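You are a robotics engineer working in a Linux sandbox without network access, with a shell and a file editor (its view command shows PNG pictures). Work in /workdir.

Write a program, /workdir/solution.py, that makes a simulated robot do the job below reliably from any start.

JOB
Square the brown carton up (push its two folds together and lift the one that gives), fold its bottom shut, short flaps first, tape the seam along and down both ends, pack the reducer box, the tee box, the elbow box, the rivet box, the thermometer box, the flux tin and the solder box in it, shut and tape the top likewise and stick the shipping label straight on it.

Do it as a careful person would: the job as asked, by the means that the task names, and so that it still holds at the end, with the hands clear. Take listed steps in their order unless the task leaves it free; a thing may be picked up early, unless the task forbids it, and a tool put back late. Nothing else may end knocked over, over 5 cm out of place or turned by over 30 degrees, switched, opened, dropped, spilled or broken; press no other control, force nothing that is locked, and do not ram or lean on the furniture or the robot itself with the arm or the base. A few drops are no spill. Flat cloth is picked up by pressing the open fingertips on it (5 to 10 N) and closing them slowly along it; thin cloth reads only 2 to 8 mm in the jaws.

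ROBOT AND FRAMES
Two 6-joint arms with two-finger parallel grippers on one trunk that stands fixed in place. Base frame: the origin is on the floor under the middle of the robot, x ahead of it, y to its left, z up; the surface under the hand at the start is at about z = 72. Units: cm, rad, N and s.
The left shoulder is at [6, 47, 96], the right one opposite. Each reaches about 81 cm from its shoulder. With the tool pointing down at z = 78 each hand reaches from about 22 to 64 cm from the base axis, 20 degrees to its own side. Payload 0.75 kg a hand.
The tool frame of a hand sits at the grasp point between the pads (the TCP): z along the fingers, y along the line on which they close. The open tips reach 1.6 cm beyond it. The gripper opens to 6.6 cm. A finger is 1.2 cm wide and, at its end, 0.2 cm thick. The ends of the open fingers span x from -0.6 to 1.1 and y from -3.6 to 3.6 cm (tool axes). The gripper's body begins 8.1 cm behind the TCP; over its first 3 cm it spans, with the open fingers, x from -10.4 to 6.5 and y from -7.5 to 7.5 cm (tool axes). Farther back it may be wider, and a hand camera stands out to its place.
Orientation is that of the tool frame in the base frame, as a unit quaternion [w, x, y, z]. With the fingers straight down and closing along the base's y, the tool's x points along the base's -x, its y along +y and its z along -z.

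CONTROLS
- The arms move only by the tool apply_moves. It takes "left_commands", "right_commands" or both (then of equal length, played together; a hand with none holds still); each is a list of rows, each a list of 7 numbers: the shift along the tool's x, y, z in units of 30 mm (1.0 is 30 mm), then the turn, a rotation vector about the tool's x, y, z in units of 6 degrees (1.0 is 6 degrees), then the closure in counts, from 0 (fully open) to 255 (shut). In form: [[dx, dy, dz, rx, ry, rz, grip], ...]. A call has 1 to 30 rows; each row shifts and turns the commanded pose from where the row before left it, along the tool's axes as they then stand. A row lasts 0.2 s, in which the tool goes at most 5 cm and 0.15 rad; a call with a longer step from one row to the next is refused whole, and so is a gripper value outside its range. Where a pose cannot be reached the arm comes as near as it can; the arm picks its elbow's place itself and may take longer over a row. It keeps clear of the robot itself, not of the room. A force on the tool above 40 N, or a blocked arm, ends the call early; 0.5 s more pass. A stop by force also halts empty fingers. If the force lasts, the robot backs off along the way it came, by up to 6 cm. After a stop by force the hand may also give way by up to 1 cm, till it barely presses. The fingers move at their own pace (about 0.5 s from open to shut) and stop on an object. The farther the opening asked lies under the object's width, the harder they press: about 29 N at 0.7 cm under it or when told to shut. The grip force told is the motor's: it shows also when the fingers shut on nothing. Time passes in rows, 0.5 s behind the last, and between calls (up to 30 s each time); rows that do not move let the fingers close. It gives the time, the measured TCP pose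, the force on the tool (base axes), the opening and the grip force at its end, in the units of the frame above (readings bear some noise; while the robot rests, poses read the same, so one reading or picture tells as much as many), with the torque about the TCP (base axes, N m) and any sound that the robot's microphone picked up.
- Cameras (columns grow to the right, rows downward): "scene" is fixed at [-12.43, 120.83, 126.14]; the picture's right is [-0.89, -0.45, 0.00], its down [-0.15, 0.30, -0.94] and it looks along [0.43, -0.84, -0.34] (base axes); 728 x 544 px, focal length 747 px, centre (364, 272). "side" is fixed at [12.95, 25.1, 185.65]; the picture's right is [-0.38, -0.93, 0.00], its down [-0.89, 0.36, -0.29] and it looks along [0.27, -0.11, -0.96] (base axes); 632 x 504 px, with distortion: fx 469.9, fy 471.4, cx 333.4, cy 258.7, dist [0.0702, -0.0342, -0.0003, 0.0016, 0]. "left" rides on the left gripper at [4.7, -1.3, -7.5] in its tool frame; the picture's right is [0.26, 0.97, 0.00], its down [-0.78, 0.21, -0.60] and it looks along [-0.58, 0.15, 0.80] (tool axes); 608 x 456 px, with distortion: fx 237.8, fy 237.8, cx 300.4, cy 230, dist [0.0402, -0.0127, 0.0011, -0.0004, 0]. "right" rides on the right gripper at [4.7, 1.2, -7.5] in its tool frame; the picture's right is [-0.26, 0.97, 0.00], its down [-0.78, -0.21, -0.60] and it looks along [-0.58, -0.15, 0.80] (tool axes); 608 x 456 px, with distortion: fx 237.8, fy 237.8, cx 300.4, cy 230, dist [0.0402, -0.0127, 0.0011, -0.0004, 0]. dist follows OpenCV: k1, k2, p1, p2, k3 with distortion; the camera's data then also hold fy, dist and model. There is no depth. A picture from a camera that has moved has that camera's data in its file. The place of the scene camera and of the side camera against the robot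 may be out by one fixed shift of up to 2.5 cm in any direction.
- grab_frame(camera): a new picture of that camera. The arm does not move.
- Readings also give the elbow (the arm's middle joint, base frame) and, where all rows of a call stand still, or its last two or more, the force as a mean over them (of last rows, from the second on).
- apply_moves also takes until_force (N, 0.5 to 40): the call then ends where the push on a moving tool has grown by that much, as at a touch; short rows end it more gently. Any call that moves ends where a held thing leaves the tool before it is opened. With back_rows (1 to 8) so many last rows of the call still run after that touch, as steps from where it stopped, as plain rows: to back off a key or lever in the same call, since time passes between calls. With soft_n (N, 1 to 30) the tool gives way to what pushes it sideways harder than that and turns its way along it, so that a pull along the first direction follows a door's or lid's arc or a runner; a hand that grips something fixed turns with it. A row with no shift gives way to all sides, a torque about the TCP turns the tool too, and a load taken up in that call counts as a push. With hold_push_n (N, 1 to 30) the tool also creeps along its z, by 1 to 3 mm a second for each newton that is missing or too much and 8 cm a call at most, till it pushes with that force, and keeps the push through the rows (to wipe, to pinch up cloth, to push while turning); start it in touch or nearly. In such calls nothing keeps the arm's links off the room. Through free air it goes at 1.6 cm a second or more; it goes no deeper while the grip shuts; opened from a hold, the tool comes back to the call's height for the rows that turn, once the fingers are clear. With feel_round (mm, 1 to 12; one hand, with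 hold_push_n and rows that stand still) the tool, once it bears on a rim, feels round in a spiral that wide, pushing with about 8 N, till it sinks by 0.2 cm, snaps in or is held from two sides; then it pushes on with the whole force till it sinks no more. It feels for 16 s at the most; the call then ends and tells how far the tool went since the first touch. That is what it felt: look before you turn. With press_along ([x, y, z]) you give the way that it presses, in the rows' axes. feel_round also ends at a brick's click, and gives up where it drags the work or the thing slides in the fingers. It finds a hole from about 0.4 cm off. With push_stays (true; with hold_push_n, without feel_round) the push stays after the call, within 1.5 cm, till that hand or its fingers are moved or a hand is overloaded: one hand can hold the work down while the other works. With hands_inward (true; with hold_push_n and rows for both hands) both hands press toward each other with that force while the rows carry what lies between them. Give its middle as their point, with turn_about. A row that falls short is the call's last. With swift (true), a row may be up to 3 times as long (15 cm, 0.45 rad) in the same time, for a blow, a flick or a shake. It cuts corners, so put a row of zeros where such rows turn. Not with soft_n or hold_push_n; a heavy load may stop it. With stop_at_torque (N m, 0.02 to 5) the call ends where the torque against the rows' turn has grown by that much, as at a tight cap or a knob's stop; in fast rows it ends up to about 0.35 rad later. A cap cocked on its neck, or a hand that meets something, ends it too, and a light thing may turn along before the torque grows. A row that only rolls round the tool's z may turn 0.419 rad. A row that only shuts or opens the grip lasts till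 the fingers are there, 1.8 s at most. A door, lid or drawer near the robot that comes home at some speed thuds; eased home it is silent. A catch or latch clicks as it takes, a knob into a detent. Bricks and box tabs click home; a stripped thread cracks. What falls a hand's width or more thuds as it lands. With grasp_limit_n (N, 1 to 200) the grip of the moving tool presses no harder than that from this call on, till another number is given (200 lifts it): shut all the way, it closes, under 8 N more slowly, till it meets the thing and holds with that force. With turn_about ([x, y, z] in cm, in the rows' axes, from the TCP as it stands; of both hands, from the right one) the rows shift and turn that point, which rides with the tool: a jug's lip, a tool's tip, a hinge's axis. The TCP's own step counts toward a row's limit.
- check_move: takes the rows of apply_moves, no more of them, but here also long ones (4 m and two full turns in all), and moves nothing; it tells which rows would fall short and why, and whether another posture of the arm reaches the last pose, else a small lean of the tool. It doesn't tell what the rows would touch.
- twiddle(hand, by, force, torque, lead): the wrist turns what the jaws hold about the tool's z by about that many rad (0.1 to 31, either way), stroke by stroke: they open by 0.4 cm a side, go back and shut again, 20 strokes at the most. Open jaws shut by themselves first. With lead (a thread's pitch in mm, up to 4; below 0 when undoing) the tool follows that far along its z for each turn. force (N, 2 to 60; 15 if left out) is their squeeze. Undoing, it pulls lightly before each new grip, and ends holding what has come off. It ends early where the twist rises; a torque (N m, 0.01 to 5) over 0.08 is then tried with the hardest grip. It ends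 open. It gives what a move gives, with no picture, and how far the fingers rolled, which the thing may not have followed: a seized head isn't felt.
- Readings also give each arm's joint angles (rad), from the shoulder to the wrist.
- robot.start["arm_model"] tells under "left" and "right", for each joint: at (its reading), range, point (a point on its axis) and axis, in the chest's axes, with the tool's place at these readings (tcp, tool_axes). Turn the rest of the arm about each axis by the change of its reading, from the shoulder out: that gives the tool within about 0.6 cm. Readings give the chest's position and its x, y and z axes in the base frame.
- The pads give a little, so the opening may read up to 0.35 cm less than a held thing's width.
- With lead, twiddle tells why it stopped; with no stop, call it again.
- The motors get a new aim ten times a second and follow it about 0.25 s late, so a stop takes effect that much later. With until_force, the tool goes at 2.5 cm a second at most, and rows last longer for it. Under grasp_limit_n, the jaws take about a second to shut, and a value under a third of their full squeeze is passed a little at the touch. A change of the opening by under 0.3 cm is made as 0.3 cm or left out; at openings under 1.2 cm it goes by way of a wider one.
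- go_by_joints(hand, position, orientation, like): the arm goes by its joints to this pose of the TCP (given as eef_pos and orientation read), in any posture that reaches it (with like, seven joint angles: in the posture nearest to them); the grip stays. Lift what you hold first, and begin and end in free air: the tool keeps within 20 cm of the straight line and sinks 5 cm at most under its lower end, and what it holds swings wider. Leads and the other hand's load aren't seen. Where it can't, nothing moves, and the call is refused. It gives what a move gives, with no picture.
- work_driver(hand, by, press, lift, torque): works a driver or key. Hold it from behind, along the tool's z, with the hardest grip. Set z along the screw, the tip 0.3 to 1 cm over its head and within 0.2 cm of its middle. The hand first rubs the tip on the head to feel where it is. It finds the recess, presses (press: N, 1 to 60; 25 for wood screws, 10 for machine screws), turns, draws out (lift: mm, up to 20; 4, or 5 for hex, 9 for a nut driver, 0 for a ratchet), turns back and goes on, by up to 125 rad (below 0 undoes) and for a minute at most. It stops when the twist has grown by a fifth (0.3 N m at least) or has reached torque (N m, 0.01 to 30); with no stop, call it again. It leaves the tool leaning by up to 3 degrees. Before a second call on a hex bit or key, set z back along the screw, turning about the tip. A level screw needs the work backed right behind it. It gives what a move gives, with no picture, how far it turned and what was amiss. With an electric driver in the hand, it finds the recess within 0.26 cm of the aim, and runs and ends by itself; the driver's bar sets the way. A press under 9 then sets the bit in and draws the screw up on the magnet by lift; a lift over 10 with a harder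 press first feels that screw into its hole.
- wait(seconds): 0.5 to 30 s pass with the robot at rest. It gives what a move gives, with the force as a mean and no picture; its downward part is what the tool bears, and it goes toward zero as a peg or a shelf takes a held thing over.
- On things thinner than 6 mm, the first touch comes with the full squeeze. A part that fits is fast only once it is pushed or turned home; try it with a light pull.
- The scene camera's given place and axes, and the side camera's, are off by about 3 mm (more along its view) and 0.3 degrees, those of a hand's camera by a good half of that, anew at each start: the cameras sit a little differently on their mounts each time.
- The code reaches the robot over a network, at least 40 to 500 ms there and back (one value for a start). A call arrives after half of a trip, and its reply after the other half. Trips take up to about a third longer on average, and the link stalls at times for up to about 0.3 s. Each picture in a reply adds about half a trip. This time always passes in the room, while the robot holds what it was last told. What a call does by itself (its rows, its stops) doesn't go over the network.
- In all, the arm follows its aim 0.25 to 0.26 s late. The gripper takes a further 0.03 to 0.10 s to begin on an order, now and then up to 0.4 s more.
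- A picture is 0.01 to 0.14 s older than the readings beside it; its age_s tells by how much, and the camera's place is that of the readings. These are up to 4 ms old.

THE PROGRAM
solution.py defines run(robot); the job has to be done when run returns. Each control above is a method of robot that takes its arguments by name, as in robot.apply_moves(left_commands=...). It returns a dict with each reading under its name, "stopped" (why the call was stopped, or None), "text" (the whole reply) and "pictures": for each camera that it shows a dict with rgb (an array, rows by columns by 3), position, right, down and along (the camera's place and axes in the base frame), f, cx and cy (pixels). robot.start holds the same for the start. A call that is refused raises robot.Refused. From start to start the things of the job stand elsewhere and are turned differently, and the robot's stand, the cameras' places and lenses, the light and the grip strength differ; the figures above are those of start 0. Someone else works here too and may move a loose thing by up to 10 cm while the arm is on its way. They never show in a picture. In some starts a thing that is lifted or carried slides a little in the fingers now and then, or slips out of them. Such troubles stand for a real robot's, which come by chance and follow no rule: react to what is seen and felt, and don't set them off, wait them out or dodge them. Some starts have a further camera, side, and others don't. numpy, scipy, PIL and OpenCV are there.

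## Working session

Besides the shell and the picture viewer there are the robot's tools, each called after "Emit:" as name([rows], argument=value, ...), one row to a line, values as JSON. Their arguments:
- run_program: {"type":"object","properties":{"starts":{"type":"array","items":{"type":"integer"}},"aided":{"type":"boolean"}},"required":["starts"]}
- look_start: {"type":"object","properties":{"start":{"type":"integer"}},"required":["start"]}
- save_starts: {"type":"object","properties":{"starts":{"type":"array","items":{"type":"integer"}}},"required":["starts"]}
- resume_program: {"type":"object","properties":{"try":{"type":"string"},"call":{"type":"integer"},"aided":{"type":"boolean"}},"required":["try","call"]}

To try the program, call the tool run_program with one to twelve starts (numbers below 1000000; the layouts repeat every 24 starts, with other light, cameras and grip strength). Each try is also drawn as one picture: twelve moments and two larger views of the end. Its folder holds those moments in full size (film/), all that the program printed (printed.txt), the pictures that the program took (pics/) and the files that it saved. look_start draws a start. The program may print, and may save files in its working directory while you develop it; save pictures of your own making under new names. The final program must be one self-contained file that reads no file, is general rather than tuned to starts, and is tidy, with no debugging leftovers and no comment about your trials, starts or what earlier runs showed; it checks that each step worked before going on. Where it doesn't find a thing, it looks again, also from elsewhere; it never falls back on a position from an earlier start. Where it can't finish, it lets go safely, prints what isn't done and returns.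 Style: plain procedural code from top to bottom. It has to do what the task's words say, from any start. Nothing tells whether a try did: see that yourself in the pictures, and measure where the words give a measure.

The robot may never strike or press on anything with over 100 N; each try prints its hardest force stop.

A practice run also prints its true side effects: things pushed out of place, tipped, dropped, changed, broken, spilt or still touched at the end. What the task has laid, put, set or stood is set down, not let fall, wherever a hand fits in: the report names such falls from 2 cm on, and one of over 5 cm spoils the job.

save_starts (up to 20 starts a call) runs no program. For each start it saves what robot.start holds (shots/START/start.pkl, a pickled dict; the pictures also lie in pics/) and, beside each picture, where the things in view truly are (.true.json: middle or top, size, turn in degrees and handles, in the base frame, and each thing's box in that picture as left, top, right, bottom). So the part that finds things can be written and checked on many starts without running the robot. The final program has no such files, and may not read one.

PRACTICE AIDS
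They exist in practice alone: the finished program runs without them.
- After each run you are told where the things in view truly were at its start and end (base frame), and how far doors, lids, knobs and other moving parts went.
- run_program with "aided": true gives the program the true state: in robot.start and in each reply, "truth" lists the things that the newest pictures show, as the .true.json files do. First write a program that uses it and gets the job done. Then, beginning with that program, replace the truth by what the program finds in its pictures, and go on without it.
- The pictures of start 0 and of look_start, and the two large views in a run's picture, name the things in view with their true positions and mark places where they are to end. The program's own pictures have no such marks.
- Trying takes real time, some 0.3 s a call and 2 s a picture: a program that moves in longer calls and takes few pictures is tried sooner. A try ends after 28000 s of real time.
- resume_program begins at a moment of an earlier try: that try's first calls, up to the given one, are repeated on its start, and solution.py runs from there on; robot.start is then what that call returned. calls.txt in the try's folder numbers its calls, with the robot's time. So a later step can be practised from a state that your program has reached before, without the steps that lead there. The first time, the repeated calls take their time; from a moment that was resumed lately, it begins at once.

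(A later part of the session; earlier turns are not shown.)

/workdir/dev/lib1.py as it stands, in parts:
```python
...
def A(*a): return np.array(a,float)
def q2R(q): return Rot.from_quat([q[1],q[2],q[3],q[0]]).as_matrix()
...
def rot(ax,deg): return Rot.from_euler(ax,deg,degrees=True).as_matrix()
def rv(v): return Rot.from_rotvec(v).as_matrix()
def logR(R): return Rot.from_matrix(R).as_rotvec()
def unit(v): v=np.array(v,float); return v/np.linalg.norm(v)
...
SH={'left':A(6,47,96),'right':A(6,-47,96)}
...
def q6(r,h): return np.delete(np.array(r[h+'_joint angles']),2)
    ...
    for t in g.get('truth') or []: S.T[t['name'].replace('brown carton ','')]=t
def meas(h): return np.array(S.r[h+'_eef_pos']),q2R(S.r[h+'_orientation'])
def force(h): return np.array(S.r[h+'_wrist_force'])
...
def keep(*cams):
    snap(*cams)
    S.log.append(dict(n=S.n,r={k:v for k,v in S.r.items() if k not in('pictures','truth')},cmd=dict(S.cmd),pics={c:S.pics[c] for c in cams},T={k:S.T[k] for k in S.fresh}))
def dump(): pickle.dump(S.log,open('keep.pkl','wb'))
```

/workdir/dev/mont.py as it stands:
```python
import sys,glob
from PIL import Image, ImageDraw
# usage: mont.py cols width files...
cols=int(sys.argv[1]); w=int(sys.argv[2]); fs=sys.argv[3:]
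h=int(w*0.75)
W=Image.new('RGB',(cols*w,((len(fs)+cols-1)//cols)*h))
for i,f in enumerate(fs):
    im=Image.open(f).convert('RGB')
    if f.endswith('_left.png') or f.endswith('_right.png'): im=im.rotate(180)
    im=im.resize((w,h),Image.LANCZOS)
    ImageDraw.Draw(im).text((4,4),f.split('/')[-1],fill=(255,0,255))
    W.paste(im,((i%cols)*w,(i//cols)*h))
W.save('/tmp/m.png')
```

Emit:
run_program(starts=[11,8], aided=true)

```text
start 11: the program ran to its end; ended at 83 s after 60 calls; force stops 0; side effects: none; picture: runs/008_start11/film.png
truly, at the start (base frame, cm): brown carton middle [45.8, 3.1, 72.2], turned -96.0 degrees; reducer box middle [64.0, 32.9, 75.2], turned -103.0 degrees; brown carton inside top [41.4, 3.6, 80.8], turned -96.0 degrees; tee box middle [61.4, 22.8, 74.8], turned -108.0 degrees; elbow box middle [56.5, 34.9, 74.6], turned -104.0 degrees; rivet box middle [53.8, 24.8, 74.5], turned -101.0 degrees; thermometer box middle [48.9, 36.8, 74.7], turned -107.0 degrees; flux tin middle [46.3, 26.8, 74.6], turned -105.0 degrees; solder box middle [41.4, 38.8, 75.0], turned -102.0 degrees; shipping label middle [50.8, -47.9, 80.7], turned -89.0 degrees; brown carton back bottom flap middle [34.8, -12.8, 73.2], turned to 0.0 degrees (shut 90.0, open 0.0); brown carton front bottom flap middle [36.5, 4.1, 72.2], turned to 0.0 degrees (shut 90.0, open 0.0); brown carton left bottom flap middle [37.2, 7.5, 72.9], turned to 0.0 degrees (shut 90.0, open 0.0); brown carton back wall middle [44.1, -13.8, 73.2], turned to 178.0 degrees (shut 90.0, open 0.0); brown carton right bottom flap middle [34.8, -16.4, 72.5], turned to -0.0 degrees (shut 90.0, open 0.0); brown carton left wall middle [46.2, 6.6, 72.9], turned to 2.0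 degrees (shut 90.0, open 0.0)
truly, at the end (base frame, cm): brown carton middle [45.8, 3.1, 72.2], turned -96.0 degrees; reducer box middle [64.0, 32.9, 75.2], turned -103.0 degrees; brown carton inside top [41.4, 3.6, 80.8], turned -96.0 degrees; tee box middle [61.4, 22.8, 74.8], turned -108.0 degrees; elbow box middle [56.5, 34.9, 74.6], turned -104.0 degrees; rivet box middle [53.8, 24.8, 74.5], turned -101.0 degrees; thermometer box middle [48.9, 36.8, 74.7], turned -107.0 degrees; flux tin middle [46.3, 26.8, 74.6], turned -105.0 degrees; solder box middle [41.4, 38.8, 75.0], turned -102.0 degrees; shipping label middle [50.8, -47.9, 80.7], turned -89.0 degrees; tape board middle [43.6, -41.1, 72.6], turned -89.0 degrees; label feeder middle [53.4, -47.8, 76.9], turned -89.0 degrees; red tape gun middle [43.2, -32.2, 76.1], turned 1.0 degrees
truly, parts that move: brown carton back bottom flap turns from 90 (shut) to 0 (open) degrees: 0 at the start, 0 to 0 on the way, 0 at the end; brown carton front bottom flap turns from 90 (shut) to 0 (open) degrees: 0 at the start, 0 to 0 on the way, 0 at the end; brown carton left bottom flap turns from 90 (shut) to 0 (open) degrees: 0 at the start, 0 to 0 on the way, 0 at the end; brown carton back wall turns from 90 (shut) to 0 (open) degrees: 178 at the start, 178 to 178 on the way, 178 at the end; brown carton right bottom flap turns from 90 (shut) to 0 (open) degrees: -0 at the start, -0 to -0 on the way, -0 at the end; brown carton left wall turns from 90 (shut) to 0 (open) degrees: 2 at the start, 2 to 2 on the way, 2 at the end; brown carton back top flap turns from 90 (shut) to 0 (open) degrees: 0 at the start, 0 to 0 on the way, 0 at the end; brown carton front top flap turns from 90 (shut) to 0 (open) degrees: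 0 at the start, 0 to 0 on the way, 0 at the end

start 8: the program ran to its end; ended at 102 s after 60 calls; force stops 0; side effects: none; picture: runs/008_start8/film.png
truly, at the start (base frame, cm): brown carton middle [45.4, 2.7, 72.2], turned -90.0 degrees; reducer box middle [32.1, 45.3, 75.2], turned 9.0 degrees; brown carton inside top [41.0, 2.7, 80.8], turned -90.0 degrees; tee box middle [42.4, 46.7, 74.8], turned 4.0 degrees; elbow box middle [33.1, 37.6, 74.6], turned 8.0 degrees; rivet box middle [43.5, 39.0, 74.5], turned 11.0 degrees; thermometer box middle [34.2, 29.9, 74.7], turned 5.0 degrees; flux tin middle [44.5, 31.2, 74.6], turned 7.0 degrees; solder box middle [35.2, 22.1, 75.0], turned 10.0 degrees; shipping label middle [54.9, -49.4, 80.7], turned -80.0 degrees; brown carton front bottom flap middle [36.1, 2.7, 72.2], turned to 0.0 degrees (shut 90.0, open 0.0); brown carton left bottom flap middle [36.4, 6.2, 72.9], turned to 0.0 degrees (shut 90.0, open 0.0); brown carton back bottom flap middle [36.1, -14.3, 73.2], turned to 0.0 degrees (shut 90.0, open 0.0); brown carton left wall middle [45.4, 6.2, 72.9], turned to 2.0 degrees (shut 90.0, open 0.0); order board middle [38.8, 34.4, 72.6], turned 7.0 degrees; brown carton back wall middle [45.5, -14.3, 73.2], turned to 178.0 degrees (shut 90.0, open 0.0)
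truly, at the end (base frame, cm): brown carton middle [45.4, 2.7, 72.2], turned -90.0 degrees; reducer box middle [32.1, 45.3, 75.2], turned 9.0 degrees; brown carton inside top [41.0, 2.7, 80.8], turned -90.0 degrees; tee box middle [42.4, 46.7, 74.8], turned 4.0 degrees; elbow box middle [33.1, 37.6, 74.6], turned 8.0 degrees; rivet box middle [43.5, 39.0, 74.5], turned 11.0 degrees; thermometer box middle [34.2, 29.9, 74.7], turned 5.0 degrees; flux tin middle [44.5, 31.2, 74.6], turned 7.0 degrees; solder box middle [35.2, 22.1, 75.0], turned 10.0 degrees; shipping label middle [54.9, -49.4, 80.7], turned -80.0 degrees; order board middle [38.8, 34.4, 72.6], turned 7.0 degrees; tape board middle [46.9, -43.6, 72.6], turned -80.0 degrees; red tape gun middle [45.2, -35.0, 76.1], turned 10.0 degrees; label feeder middle [57.5, -49.0, 76.9], turned -80.0 degrees
truly, parts that move: brown carton front bottom flap turns from 90 (shut) to 0 (open) degrees: 0 at the start, 0 to 0 on the way, 0 at the end; brown carton left bottom flap turns from 90 (shut) to 0 (open) degrees: 0 at the start, 0 to 0 on the way, 0 at the end; brown carton back bottom flap turns from 90 (shut) to 0 (open) degrees: 0 at the start, 0 to 0 on the way, 0 at the end; brown carton left wall turns from 90 (shut) to 0 (open) degrees: 2 at the start, 2 to 2 on the way, 2 at the end; brown carton back wall turns from 90 (shut) to 0 (open) degrees: 178 at the start, 178 to 178 on the way, 178 at the end; brown carton back top flap turns from 90 (shut) to 0 (open) degrees: 0 at the start, 0 to 0 on the way, 0 at the end; brown carton right wall turns from 90 (shut) to 0 (open) degrees: 2 at the start, 2 to 2 on the way, 2 at the end; brown carton right top flap turns from 90 (shut) to 0 (open) degrees: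 -0 at the start, -0 to -0 on the way, -0 at the end
```

```bash
cd /workdir; ls -d runs/*; D=$(ls -d runs/*start11); python3 dev/mont.py 2 900 $(ls $D/pics/*scene.png | tail -n 2); grep -E 'STOP|SHORT' $D/log.txt | cut -c1-400
```

```text
runs/003_start0
runs/004_start0
runs/006_start0
runs/007_start7
runs/008_start11
runs/008_start8
[21 31.5] cal r p[ 44.93  -5.11 107.88] d[0. 0. 0.] F[-5.  -5.7 -4.8] o6.61 q[ 0.83  0.41  1.02 -0.01  1.19  3.06] SHORT right hand out of reach, approached as far as the arm can: row 12 (row 12: joint 6 at its end (1 is at the shoulder); short by 0.1 cm and 0.052 rad)
[23 32.5] cal r p[ 45.02  -5.19 107.91] d[0. 0. 0.] F[ 0.1 -0.3  0.6] o6.61 q[ 0.82  0.41  1.01 -0.01  1.19  3.06] SHORT right hand out of reach, approached as far as the arm can: row 1 (row 1: joint 6 at its end (1 is at the shoulder); short by 1.0 cm and 0.122 rad)
[25 33.6] cal r p[ 45.02  -5.19 107.91] d[0. 0. 0.] F[0.2 0.9 0. ] o6.61 q[ 0.82  0.41  1.01 -0.01  1.19  3.06] SHORT right hand out of reach, approached as far as the arm can: row 1 (row 1: joint 6 at its end (1 is at the shoulder); short by 0.8 cm and 0.122 rad)
[27 34.7] cal r p[ 45.3   -5.45 107.72] d[0. 0. 0.] F[5.6 6.  3.6] o6.61 q[0.81 0.41 1.02 0.   1.19 3.06] SHORT right hand out of reach, approached as far as the arm can: row 1 (row 1: joint 6 at its end (1 is at the shoulder); short by 0.9 cm and 0.122 rad)
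[29 35.8] cal r p[ 45.34  -5.5  107.71] d[0. 0. 0.] F[2.4 1.5 1.8] o6.61 q[0.81 0.41 1.02 0.01 1.19 3.06] SHORT right hand out of reach, approached as far as the arm can: row 1 (row 1: joint 6 at its end (1 is at the shoulder); short by 0.6 cm and 0.122 rad)
```

View /tmp/m.png

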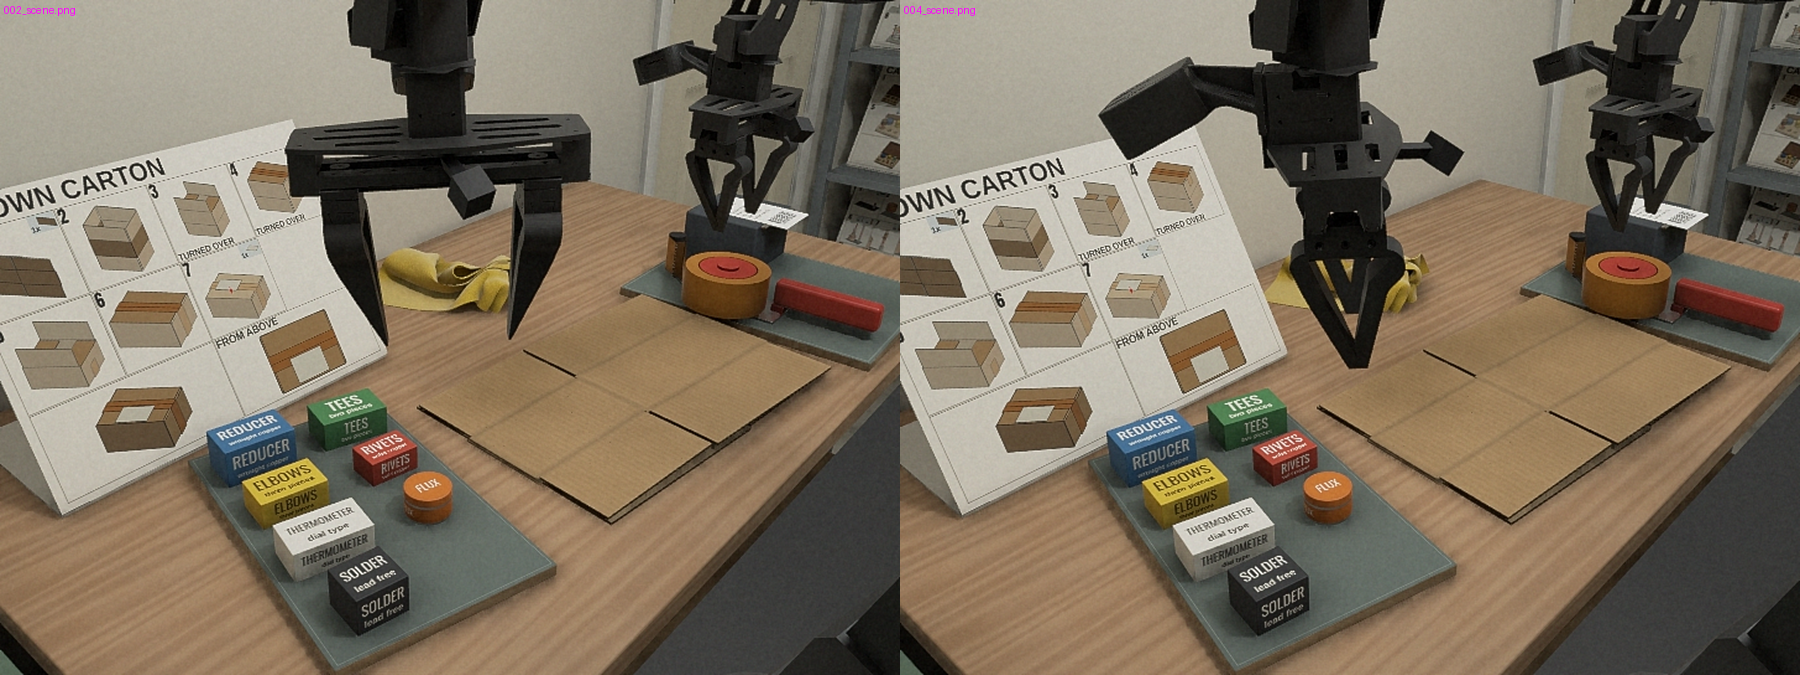

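```bash
cd /workdir; cat > dev/vis0.py <<'E'
def camRt(c): return np.column_stack([c['right'],c['down'],c['along']]).astype(float),np.array(c['position'],float)
def project(c,P,Rt=None):
    R,t=Rt or camRt(c)
    X=(np.asarray(P,float)-t)@R; z=np.maximum(X[...,2],1e-3); x=X[...,0]/z; y=X[...,1]/z
    k=c.get('dist') or [0]*5; r2=np.minimum(x*x+y*y,3.5); g=1+k[0]*r2+k[1]*r2**2+k[4]*r2**3
    xd=x*g+2*k[2]*x*y+k[3]*(r2+2*x*x); yd=y*g+k[2]*(r2+2*y*y)+2*k[3]*x*y
    return np.stack([c['f']*xd+c['cx'],c.get('fy',c['f'])*yd+c['cy']],-1)
def rays(c,uv,Rt=None):
    R,t=Rt or camRt(c)
    K=np.array([[c['f'],0,c['cx']],[0,c.get('fy',c['f']),c['cy']],[0,0,1.]])
    n=cv2.undistortPoints(np.asarray(uv,float).reshape(-1,1,2),K,np.array(c.get('dist') or [0]*5,float)).reshape(-1,2)
    return np.column_stack([n,np.ones(len(n))])@R.T
def onplane(c,uv,z,Rt=None):
    R,t=Rt or camRt(c); d=rays(c,uv,Rt); return t+d*((z-t[2])/d[:,2:3])
def ortho(c,z,x0,x1,y0,y1,res,Rt=None,img=None):
    X,Y=np.meshgrid(np.arange(x1,x0,-res),np.arange(y1,y0,-res),indexing='ij')
    uv=project(c,np.stack([X,Y,np.full_like(X,z)],-1),Rt).astype(np.float32)
    return cv2.remap(c['rgb'] if img is None else img,uv[...,0],uv[...,1],cv2.INTER_LINEAR)
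def drawpoly(im,c,P,col=(255,0,255),Rt=None,close=True,s=1):
    P=np.array(P,float); Q=np.vstack([P,P[:1]]) if close else P
    pts=np.vstack([np.linspace(a,b,25) for a,b in zip(Q[:-1],Q[1:])])
    R,t=Rt or camRt(c); ok=((pts-t)@R)[:,2]>1
    uv=(project(c,pts,Rt)+0.5)*s-0.5
    for i in range(len(uv)-1):
        if ok[i] and ok[i+1] and np.abs(uv[i:i+2]).max()<3000: cv2.line(im,tuple(np.int32(uv[i]*16)),tuple(np.int32(uv[i+1]*16)),col,1,cv2.LINE_AA,4)
def rect(c,size,yaw,z):
    return np.array([A(c[0],c[1],z)+rot('z',yaw)@A(a*size[0]/2,b*size[1]/2,0) for a,b in((1,1),(-1,1),(-1,-1),(1,-1))])
def mont(ims,cols,w=None,path='/tmp/m.png'):
    w=w or ims[0].shape[1]; h=int(w*ims[0].shape[0]/ims[0].shape[1])
    W=np.zeros((h*((len(ims)+cols-1)//cols),w*cols,3),np.uint8)
    for i,im in enumerate(ims):
        if im.ndim==2: im=np.dstack([im]*3)
        W[(i//cols)*h:(i//cols+1)*h,(i%cols)*w:(i%cols+1)*w]=cv2.resize(im,(w,h),interpolation=cv2.INTER_AREA if w<im.shape[1] else cv2.INTER_CUBIC)
    cv2.imwrite(path,W[...,::-1])
E
cat > /tmp/a.py <<'E'
exec(open('dev/lib1.py').read()); exec(open('dev/vis0.py').read())
L=pickle.load(open('runs/008_start8/keep.pkl','rb'))
T={}
for e in L: T.update(e['T'])
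ims=[]
for e in [L[2]]+L[3:16:2]+L[16::3]:
    for k,c in e['pics'].items():
        im=c['rgb'].copy()
        t=T['brown carton']; C=A(*t['centre'])+rot('z',t['yaw'])@A(8.5,0,0)
        drawpoly(im,c,rect(C,(41,27.1),t['yaw'],73))
        for n in('tape board','order board'): drawpoly(im,c,rect(T[n]['centre'],T[n]['size'],T[n]['yaw'],73.2))
        ims.append(im[::-1,::-1] if k!='side' else im)
mont(ims[:12],4,450)
E
python3 /tmp/a.py
```

```text
Traceback (most recent call last):
  File "/tmp/a.py", line 10, in <module>
    drawpoly(im,c,rect(C,(41,27.1),t['yaw'],73))
    ~~~~~~~~^^^^^^^^^^^^^^^^^^^^^^^^^^^^^^^^^^^^
  File "<string>", line 23, in drawpoly
  File "<string>", line 5, in project
ValueError: The truth value of an array with more than one element is ambiguous. Use a.any() or a.all()
```

View /tmp/m.png

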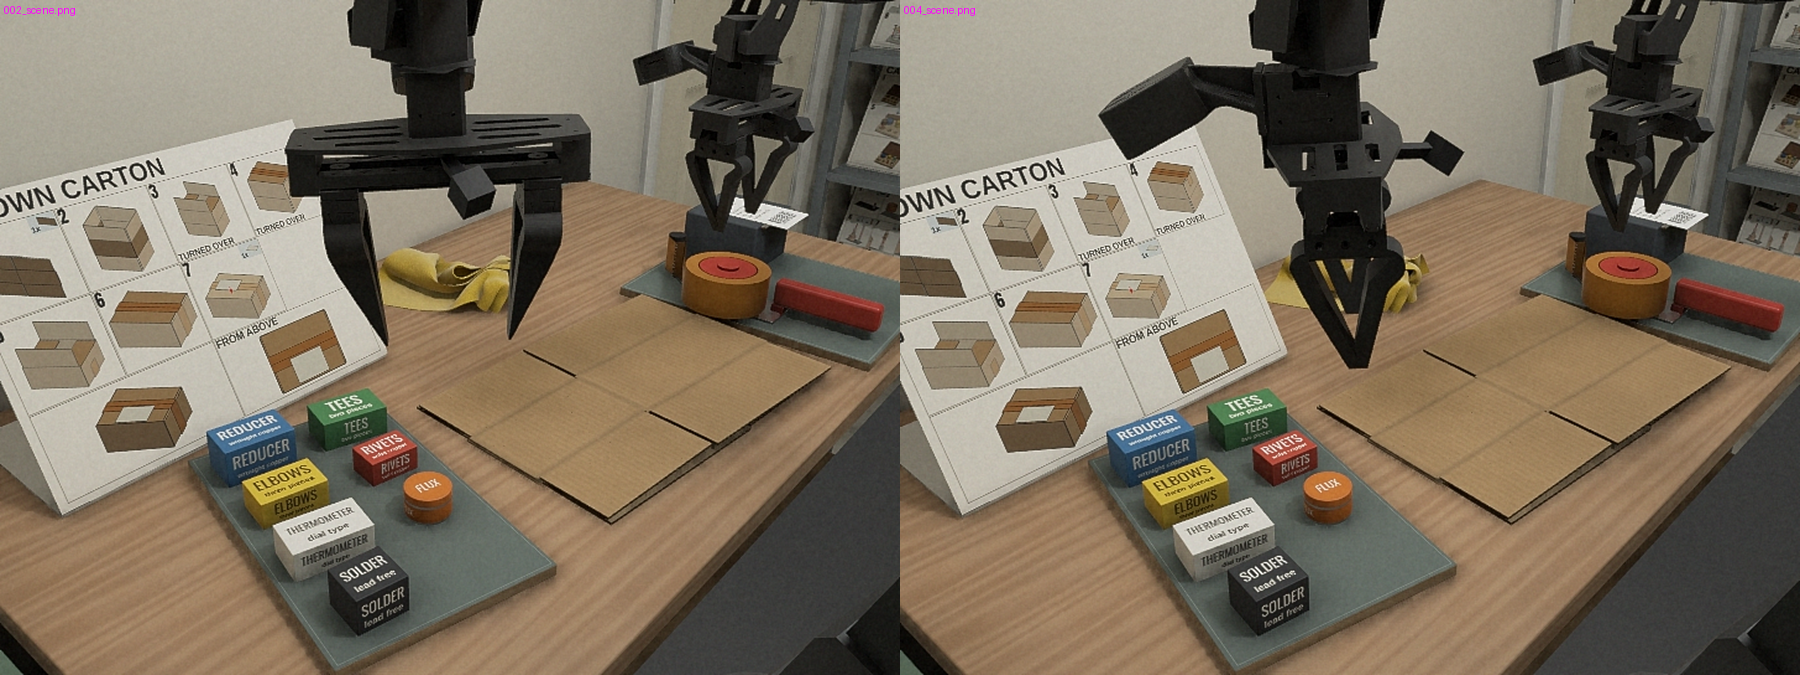

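```bash
cd /workdir; sed -i "s/c.get('dist') or \[0\]\*5/c.get('dist',[0]*5)/g" dev/vis0.py; python3 /tmp/a.py
```

```text
(no output)
```

View /tmp/m.png

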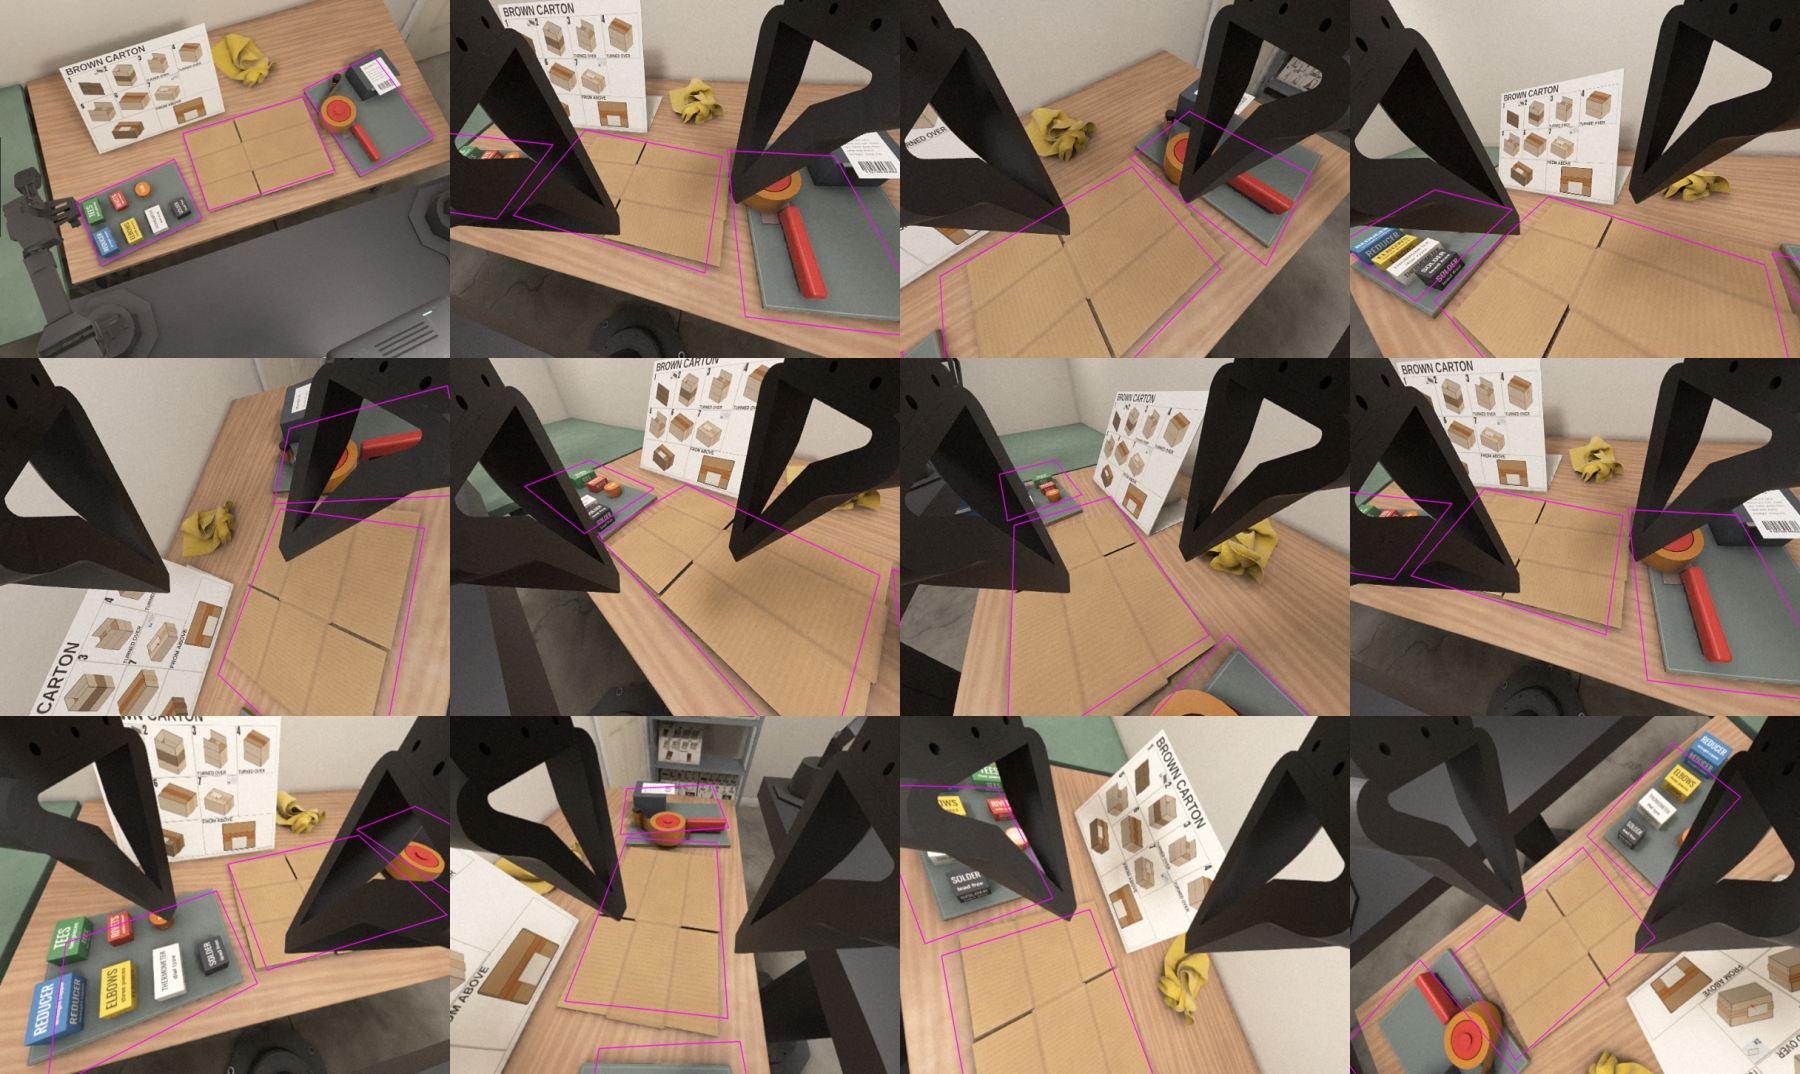

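```bash
cd /workdir; cat > /tmp/a.py <<'E'
exec(open('dev/lib1.py').read()); exec(open('dev/vis0.py').read())
L=pickle.load(open('runs/008_start8/keep.pkl','rb'))
ims=[]
for c in [L[2]['pics']['side'],L[3]['pics']['right'],L[19]['pics']['left']]:
    f=np.log(cv2.GaussianBlur(c['rgb'].astype(np.float32),(0,0),1.0)+4)
    a=f[...,0]-f[...,1]; b=f[...,2]-f[...,1]
    y=f[...,1]-0.6*f[...,0]-0.4*f[...,2]
    y2=np.arctan2(f[...,1]-f[...,2],f[...,0]-f[...,1])
    ims+=[cv2.resize(x,(450,340)) for x in (c['rgb'],np.uint8(np.clip(128+y*900,0,255)),np.uint8(np.clip(a*600+50,0,255)),np.uint8(np.clip((y2-0.6)*350,0,255)))]
mont(ims,4,400)
E
python3 /tmp/a.py
```

```text
(no output)
```

View /tmp/m.png

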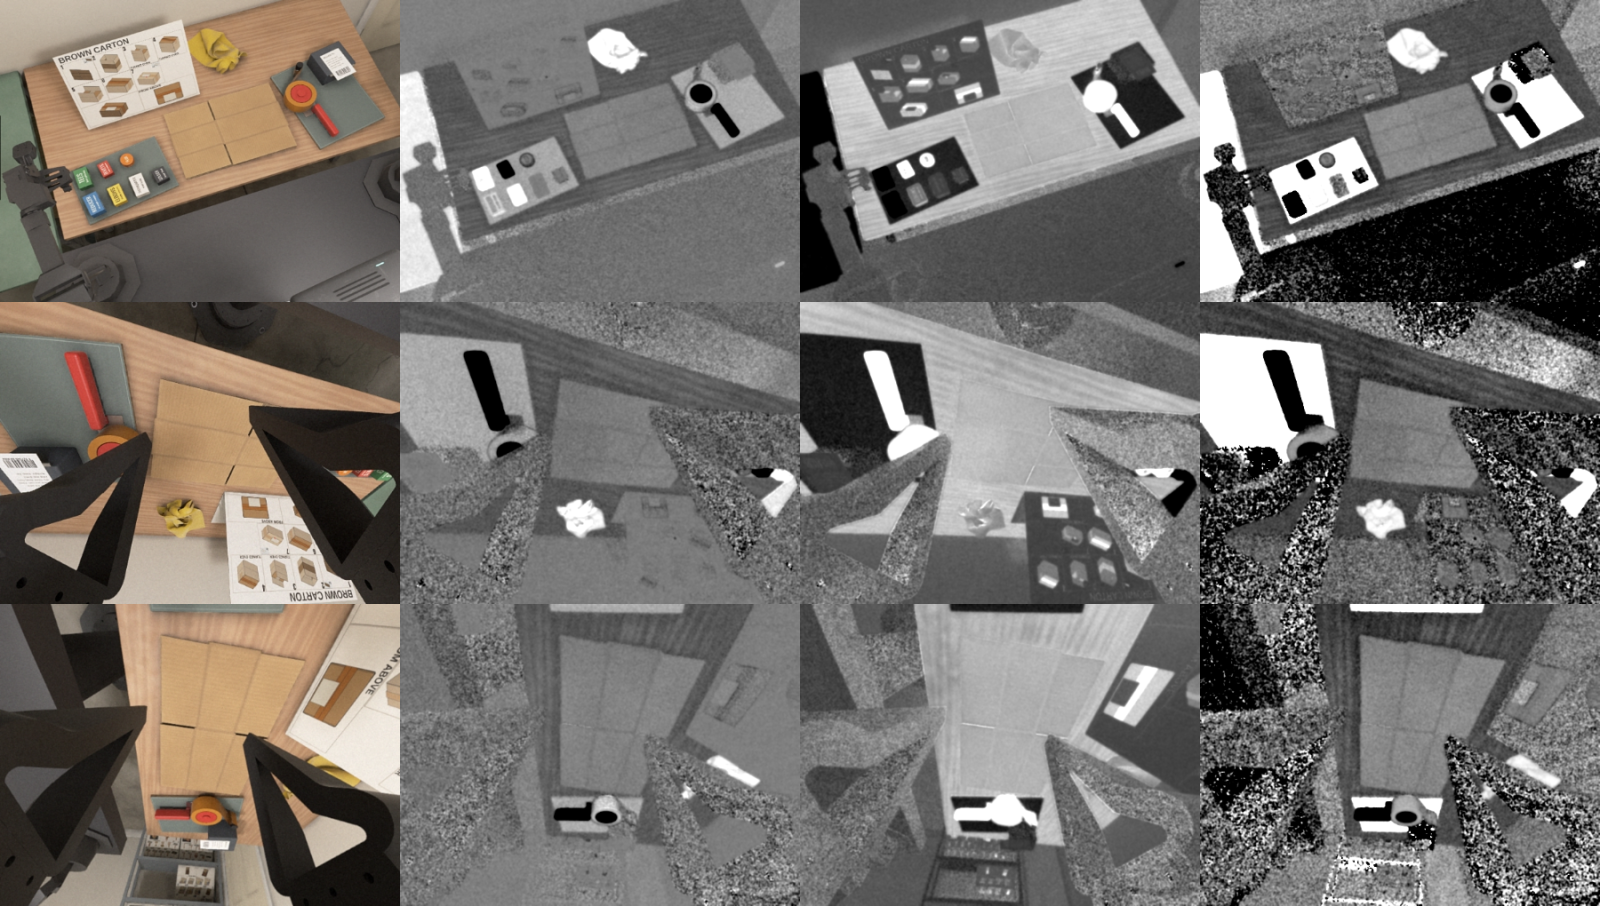

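```bash
cd /workdir; cat > dev/cal0.py <<'E'
exec(open('dev/lib1.py').read()); exec(open('dev/vis0.py').read())
from scipy.optimize import least_squares
from scipy.ndimage import map_coordinates
import sys
def samp(img,uv): return cv2.remap(img,uv[...,0].astype(np.float32).reshape(-1,uv.shape[-2]),uv[...,1].astype(np.float32).reshape(-1,uv.shape[-2]),cv2.INTER_LINEAR,borderValue=float('nan')).reshape(uv.shape[:-1])
def model(T,campos):
    P=[];N=[]
    def edge(a,b,n):
        for s in np.linspace(0.04,0.96,int(np.linalg.norm(b-a)/0.8)): P.append(a+(b-a)*s); N.append(n)
    t=T['brown carton']; ex=rot('z',t['yaw'])@A(1,0,0); ey=np.cross(Z,ex); C=A(*t['centre']); C[2]=0
    for s in(1,-1):
        edge(C-11*ex+s*13.5*ey+72.6*Z,C+4*ex+s*13.5*ey+73.0*Z,s*ey); edge(C+6*ex+s*13.5*ey+73.0*Z,C+28*ex+s*13.5*ey+73*Z,s*ey)
    edge(C-12*ex-4.5*ey+72.5*Z,C-12*ex+4.5*ey+72.5*Z,-ex); edge(C+29*ex-4.5*ey+73*Z,C+29*ex+4.5*ey+73*Z,ex)
    for n in('tape board','order board'):
        Q=rect(T[n]['centre'],T[n]['size'],T[n]['yaw'],73.2)
        for a,b in zip(Q,np.roll(Q,-1,0)):
            nn=unit(np.cross(b-a,Z)); dz=-1.2*Z if (campos-a)@nn>0 else 0*Z
            edge(a+dz,b+dz,nn)
    return np.array(P),np.array(N)
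def fit(c,T):
    R0,t0=camRt(c); P,N=model(T,t0)
    ok=((P-t0)@R0)[:,2]>0.5*np.linalg.norm(P-t0,axis=1); P=P[ok];N=N[ok]
    def feat(s):
        g=cv2.GaussianBlur(c['rgb'].astype(np.float32),(0,0),s); f=np.log(g+4)
        y=f[...,1]-0.6*f[...,0]-0.4*f[...,2]; y[cv2.erode(c['rgb'].max(2),np.ones((3,3)))<55]=np.nan; return y
    def normals(Rt):
        uv=project(c,P,Rt); d=project(c,P+np.cross(Z,N)*0.1,Rt)-uv; n=np.stack([d[:,1],-d[:,0]],1); n/=np.linalg.norm(n,axis=1)[:,None]
        return uv,n*np.sign(((project(c,P+N*0.1,Rt)-uv)*n).sum(1))[:,None]
    y=feat(2); uv,n=normals((R0,t0)); best=(-1,)
    g=np.radians(np.arange(-8,8.1,1))
    for a in g:
      for b in g:
        for d in g[::1]:
            R=R0@rv(A(a,b,d)); u=project(c,P[::2],(R,t0))[None]
            s=np.nansum(np.clip(samp(y,u-5*n[::2])-samp(y,u+5*n[::2]),-.05,.05))
            if s>best[0]: best=(s,A(a,b,d))
    x=np.r_[best[1],0,0,0]; y=feat(1.0)
    Rt=lambda x:(R0@rv(x[:3]),t0+x[3:])
    for w in(10,8,6,5,4):
        uv,n=normals(Rt(x)); o=np.arange(-w-3,w+3.1,0.5)
        pr=samp(y,uv[:,None]+o[None,:,None]*n[:,None]); k=np.r_[np.ones(6),0,-np.ones(6)]/6
        rs=np.lib.stride_tricks.sliding_window_view(pr,13,1)@k; good=np.isfinite(rs).all(1); rs=np.nan_to_num(rs)
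        j=rs.argmax(1); good&=(rs.max(1)>0.025)&(j>0)&(j<rs.shape[1]-1); tg=uv+o[j+6][:,None]*n
        f=lambda x:np.r_[((project(c,P[good],Rt(x))-tg[good])*n[good]).sum(1),x[3:]/2]
        x=least_squares(f,x,loss='soft_l1',f_scale=0.7).x
    return Rt(x),good.sum(),np.median(np.abs(f(x)))
out=[]
for d in sys.argv[1:]:
    L=pickle.load(open(d+'/keep.pkl','rb')); T={}
    for e in L: T.update(e['T'])
    for e in L:
        for h,c in e['pics'].items():
            if h not in SH: continue
            (R,t),n,m=fit(c,T); R0,t0=camRt(c); p,Rh=A(*e['r'][h+'_eef_pos']),q2R(e['r'][h+'_orientation'])
            D=R@R0.T; pt=t+D@(p-t0)
            print(h[0],q6(e['r'],h),'rot(tool)',np.degrees(Rh.T@logR(D)).round(1),'tcp',(pt-p).round(1),n,round(m,2))
            out.append((d,h,q6(e['r'],h),pt,D@Rh,n,m))
pickle.dump(out,open('/tmp/cal.pkl','wb'))
E
time python3 dev/cal0.py runs/008_start8 runs/008_start11
```

```text
r [ 0.81 -0.04  1.81  0.01  1.37  0.28] rot(tool) [-5.1  1.   1.5] tcp [0.2 1.3 1.2] 123 0.51
r [0.8  0.45 1.13 0.01 1.56 0.1 ] rot(tool) [-3.6 -3.3  0. ] tcp [-1.4  0.3 -0.6] 127 0.57
r [0.8  0.46 1.11 0.01 1.57 1.14] rot(tool) [-2.9  2.9  0.7] tcp [-0.3  1.3 -0.1] 131 0.98
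r [ 0.8   0.46  1.11  0.01  1.57 -0.94] rot(tool) [-1.  -5.6  0.5] tcp [-0.3 -1.3 -0.3] 169 0.48
r [ 0.87  0.24  1.71 -0.04  0.77  0.11] rot(tool) [-0.2 -5.4  2. ] tcp [-2.   0.6 -1.5] 99 0.45
r [ 0.83  0.4   1.3  -0.02  0.92  0.06] rot(tool) [-2.5 -4.7  2.3] tcp [-1.2 -1.3 -0.8] 101 0.49
r [ 0.83  0.41  1.02 -0.02  1.19  1.61] rot(tool) [-8.6 -0.2 -1.2] tcp [-5.4 -0.4 -1.4] 94 0.79
r [ 0.83  0.41  1.01 -0.02  1.19 -1.52] rot(tool) [ 3.3 -3.5  2. ] tcp [-0.9 -1.9  0.2] 137 0.43
r [ 0.96  0.21  1.8   0.02  0.96 -0.1 ] rot(tool) [-2.1 -3.1  2.9] tcp [-0.5  0.4 -0.8] 93 0.57
r [ 0.96  0.23  1.12  0.01  1.77 -0.08] rot(tool) [-2.8 -4.3 -1. ] tcp [-1.7 -0.5 -1.3] 172 0.6
r [ 0.42  0.36  1.46  0.16  1.24 -1.02] rot(tool) [ 1.9 -3.8  1.9] tcp [-1.1  0.7  0.1] 146 0.81
r [ 0.43  0.16  1.6   0.52  1.21 -1.28] rot(tool) [-0.9 -5.3  2.9] tcp [ 1.6 -2.2  0.4] 169 0.56
r [ 0.8  -0.02  1.8   0.01  1.36  0.27] rot(tool) [-5.1  0.9  1.5] tcp [0.2 1.3 1.1] 125 0.5
l [ 0.8  -0.03  1.82 -0.01  1.36  0.28] rot(tool) [ 2.1 -2.5 -3.9] tcp [-1.6 -1.1 -1. ] 149 0.51
l [ 0.8   0.46  1.13 -0.01  1.55  0.1 ] rot(tool) [ 5.9  1.  -3.6] tcp [ 1.3 -0.4  0.8] 138 0.52
l [ 0.8   0.47  1.1  -0.01  1.57  1.15] rot(tool) [ 4.4 -4.  -2.9] tcp [-3.7 -0.7 -1.6] 128 0.66
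l [ 0.8   0.47  1.11 -0.01  1.57 -0.94] rot(tool) [-1.8 -4.5 -3. ] tcp [-1.5  0.  -0.5] 192 0.87
l [ 0.87  0.25  1.71 -0.07  0.78  0.12] rot(tool) [ 1.2 -1.8 -5.4] tcp [-0.3 -0.3 -0.2] 112 0.45
l [ 0.83  0.41  1.29 -0.04  0.93  0.06] rot(tool) [-2.2  0.7 -5.6] tcp [-8.5  7.5 11.6] 88 0.47
l [ 0.83  0.42  1.01 -0.04  1.19  1.62] rot(tool) [ 2.1  0.7 -3.3] tcp [-1.8 -0.9  0. ] 98 0.5
l [ 0.83  0.43  1.   -0.03  1.19  3.06] rot(tool) [-3.7  2.3 -5.7] tcp [-0.3  1.  -0.7] 219 0.55
l [ 0.83  0.43  1.   -0.03  1.2   3.06] rot(tool) [-3.7  2.3 -5.7] tcp [-0.3  1.1 -0.7] 212 0.77
l [ 0.83  0.43  1.   -0.03  1.2   3.06] rot(tool) [-3.5  2.5 -5.5] tcp [-0.5  1.  -0.7] 219 0.68
l [ 0.82  0.43  1.   -0.02  1.2   3.06] rot(tool) [-3.4  2.6 -5.5] tcp [-0.6  0.9 -0.6] 220 0.77
l [ 0.81  0.43  1.01 -0.01  1.19  3.06] rot(tool) [-3.6  2.4 -5.7] tcp [-0.4  1.  -0.7] 211 0.62
l [ 0.81 -0.02  1.8   0.    1.37  0.29] rot(tool) [ 2.2 -2.4 -4. ] tcp [-1.6 -1.  -1. ] 145 0.53
r [ 0.8  -0.04  1.82  0.01  1.36  0.27] rot(tool) [-1.6  0.  -0.2] tcp [1.  0.7 0.8] 108 0.54
r [0.8  0.45 1.12 0.01 1.57 0.1 ] rot(tool) [ 5.4 -8.  -1. ] tcp [-4.   0.1 -2.9] 91 0.5
r [0.8  0.46 1.11 0.01 1.57 1.14] rot(tool) [-0.5 -2.1  0.2] tcp [-0.2  1.5 -0.8] 117 0.51
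r [ 0.8   0.46  1.12  0.01  1.56 -0.95] rot(tool) [ 7.1 -9.7  0.9] tcp [ -3.5   6.5 -12.6] 69 0.58
r [ 0.87  0.24  1.7  -0.04  0.78  0.1 ] rot(tool) [-0.8 -3.6 -1.7] tcp [-0.3 -0.4 -0.9] 103 1.03
r [ 0.82  0.41  1.29 -0.02  0.92  0.04] rot(tool) [-1.2 -3.2 -0.5] tcp [-0.2 -1.7 -0.2] 90 0.43
r [ 0.83  0.41  1.03 -0.02  1.18  1.61] rot(tool) [-4.5  1.6  0.7] tcp [-0.8 -2.2 -0.8] 50 0.58
r [ 0.83  0.41  1.02 -0.01  1.19  3.06] rot(tool) [ 0.   2.1 -0.5] tcp [-0.5  0.2  0.1] 166 0.83
r [ 0.82  0.41  1.01 -0.01  1.19  3.06] rot(tool) [ 0.1  2.3 -0.4] tcp [-0.5 -0.1  0.2] 173 0.56
r [ 0.82  0.41  1.01 -0.01  1.19  3.06] rot(tool) [-0.   2.1 -0.5] tcp [-0.5  0.2  0.1] 180 0.65
r [0.81 0.41 1.02 0.   1.19 3.06] rot(tool) [ 0.1  2.2 -0.4] tcp [-0.5 -0.   0.2] 167 0.7
r [0.81 0.41 1.02 0.01 1.19 3.06] rot(tool) [-0.1  2.6 -0.6] tcp [-0.7 -0.1  0.3] 166 0.64
r [ 0.8  -0.02  1.8   0.02  1.36  0.29] rot(tool) [ 0.9 -1.9  0.2] tcp [-0.3  1.4 -0.8] 107 0.47
l [ 0.81 -0.04  1.82 -0.01  1.36  0.28] rot(tool) [ 5.8  6.8 -3. ] tcp [2.8 1.5 2.9] 113 0.44
l [ 0.8   0.46  1.12 -0.01  1.57  0.1 ] rot(tool) [ 2.6  4.4 -3.2] tcp [ 1.3 -0.   0.9] 97 0.51
l [ 0.8   0.46  1.11 -0.01  1.57  1.15] rot(tool) [-2.5  3.2 -3.1] tcp [ 0.8 -0.2  0.3] 114 0.34
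l [ 0.8   0.47  1.11 -0.01  1.57 -0.94] rot(tool) [-0.1 -1.  -2.3] tcp [-0.9  1.2 -0.9] 158 0.6
l [ 0.87  0.25  1.71 -0.06  0.78  0.12] rot(tool) [ 0.2  0.9 -2.9] tcp [ 0.   0.6 -1.1] 91 0.56
l [ 0.83  0.41  1.29 -0.04  0.93  0.06] rot(tool) [ 4.1  1.4 -2.8] tcp [ 2.   2.2 -1.9] 59 0.39
l [ 0.83  0.42  1.01 -0.03  1.19  1.61] rot(tool) [-3.1  1.  -3.3] tcp [ 0.6 -0.4  0.1] 104 0.46
l [ 0.83  0.42  1.   -0.03  1.2  -1.52] rot(tool) [ 0.9 -1.8 -3.7] tcp [-0.   2.7 -0.2] 118 0.49
l [ 0.96  0.22  1.79  0.    0.97 -0.09] rot(tool) [ 0.2  0.2 -2.7] tcp [ 0.5  0.8 -1.5] 86 0.47
l [ 0.97  0.24  1.12 -0.01  1.78 -0.08] rot(tool) [ 2.8  3.2 -3.4] tcp [ 1.3 -0.1  1.1] 177 0.67
l [ 0.42  0.36  1.45  0.14  1.24 -1.01] rot(tool) [ 1.8  0.4 -3.5] tcp [-0.5 -0.   0.2] 113 0.89
l [ 0.44  0.18  1.58  0.49  1.2  -1.26] rot(tool) [ 0.3 -1.6 -2. ] tcp [-1.3  0.6 -0.5] 130 0.82
l [ 0.81 -0.01  1.79 -0.01  1.36  0.28] rot(tool) [ 5.1  6.5 -3.2] tcp [2.6 1.2 2.6] 119 0.49
real	0m16.041s
user	0m15.953s
sys	0m0.264s
```

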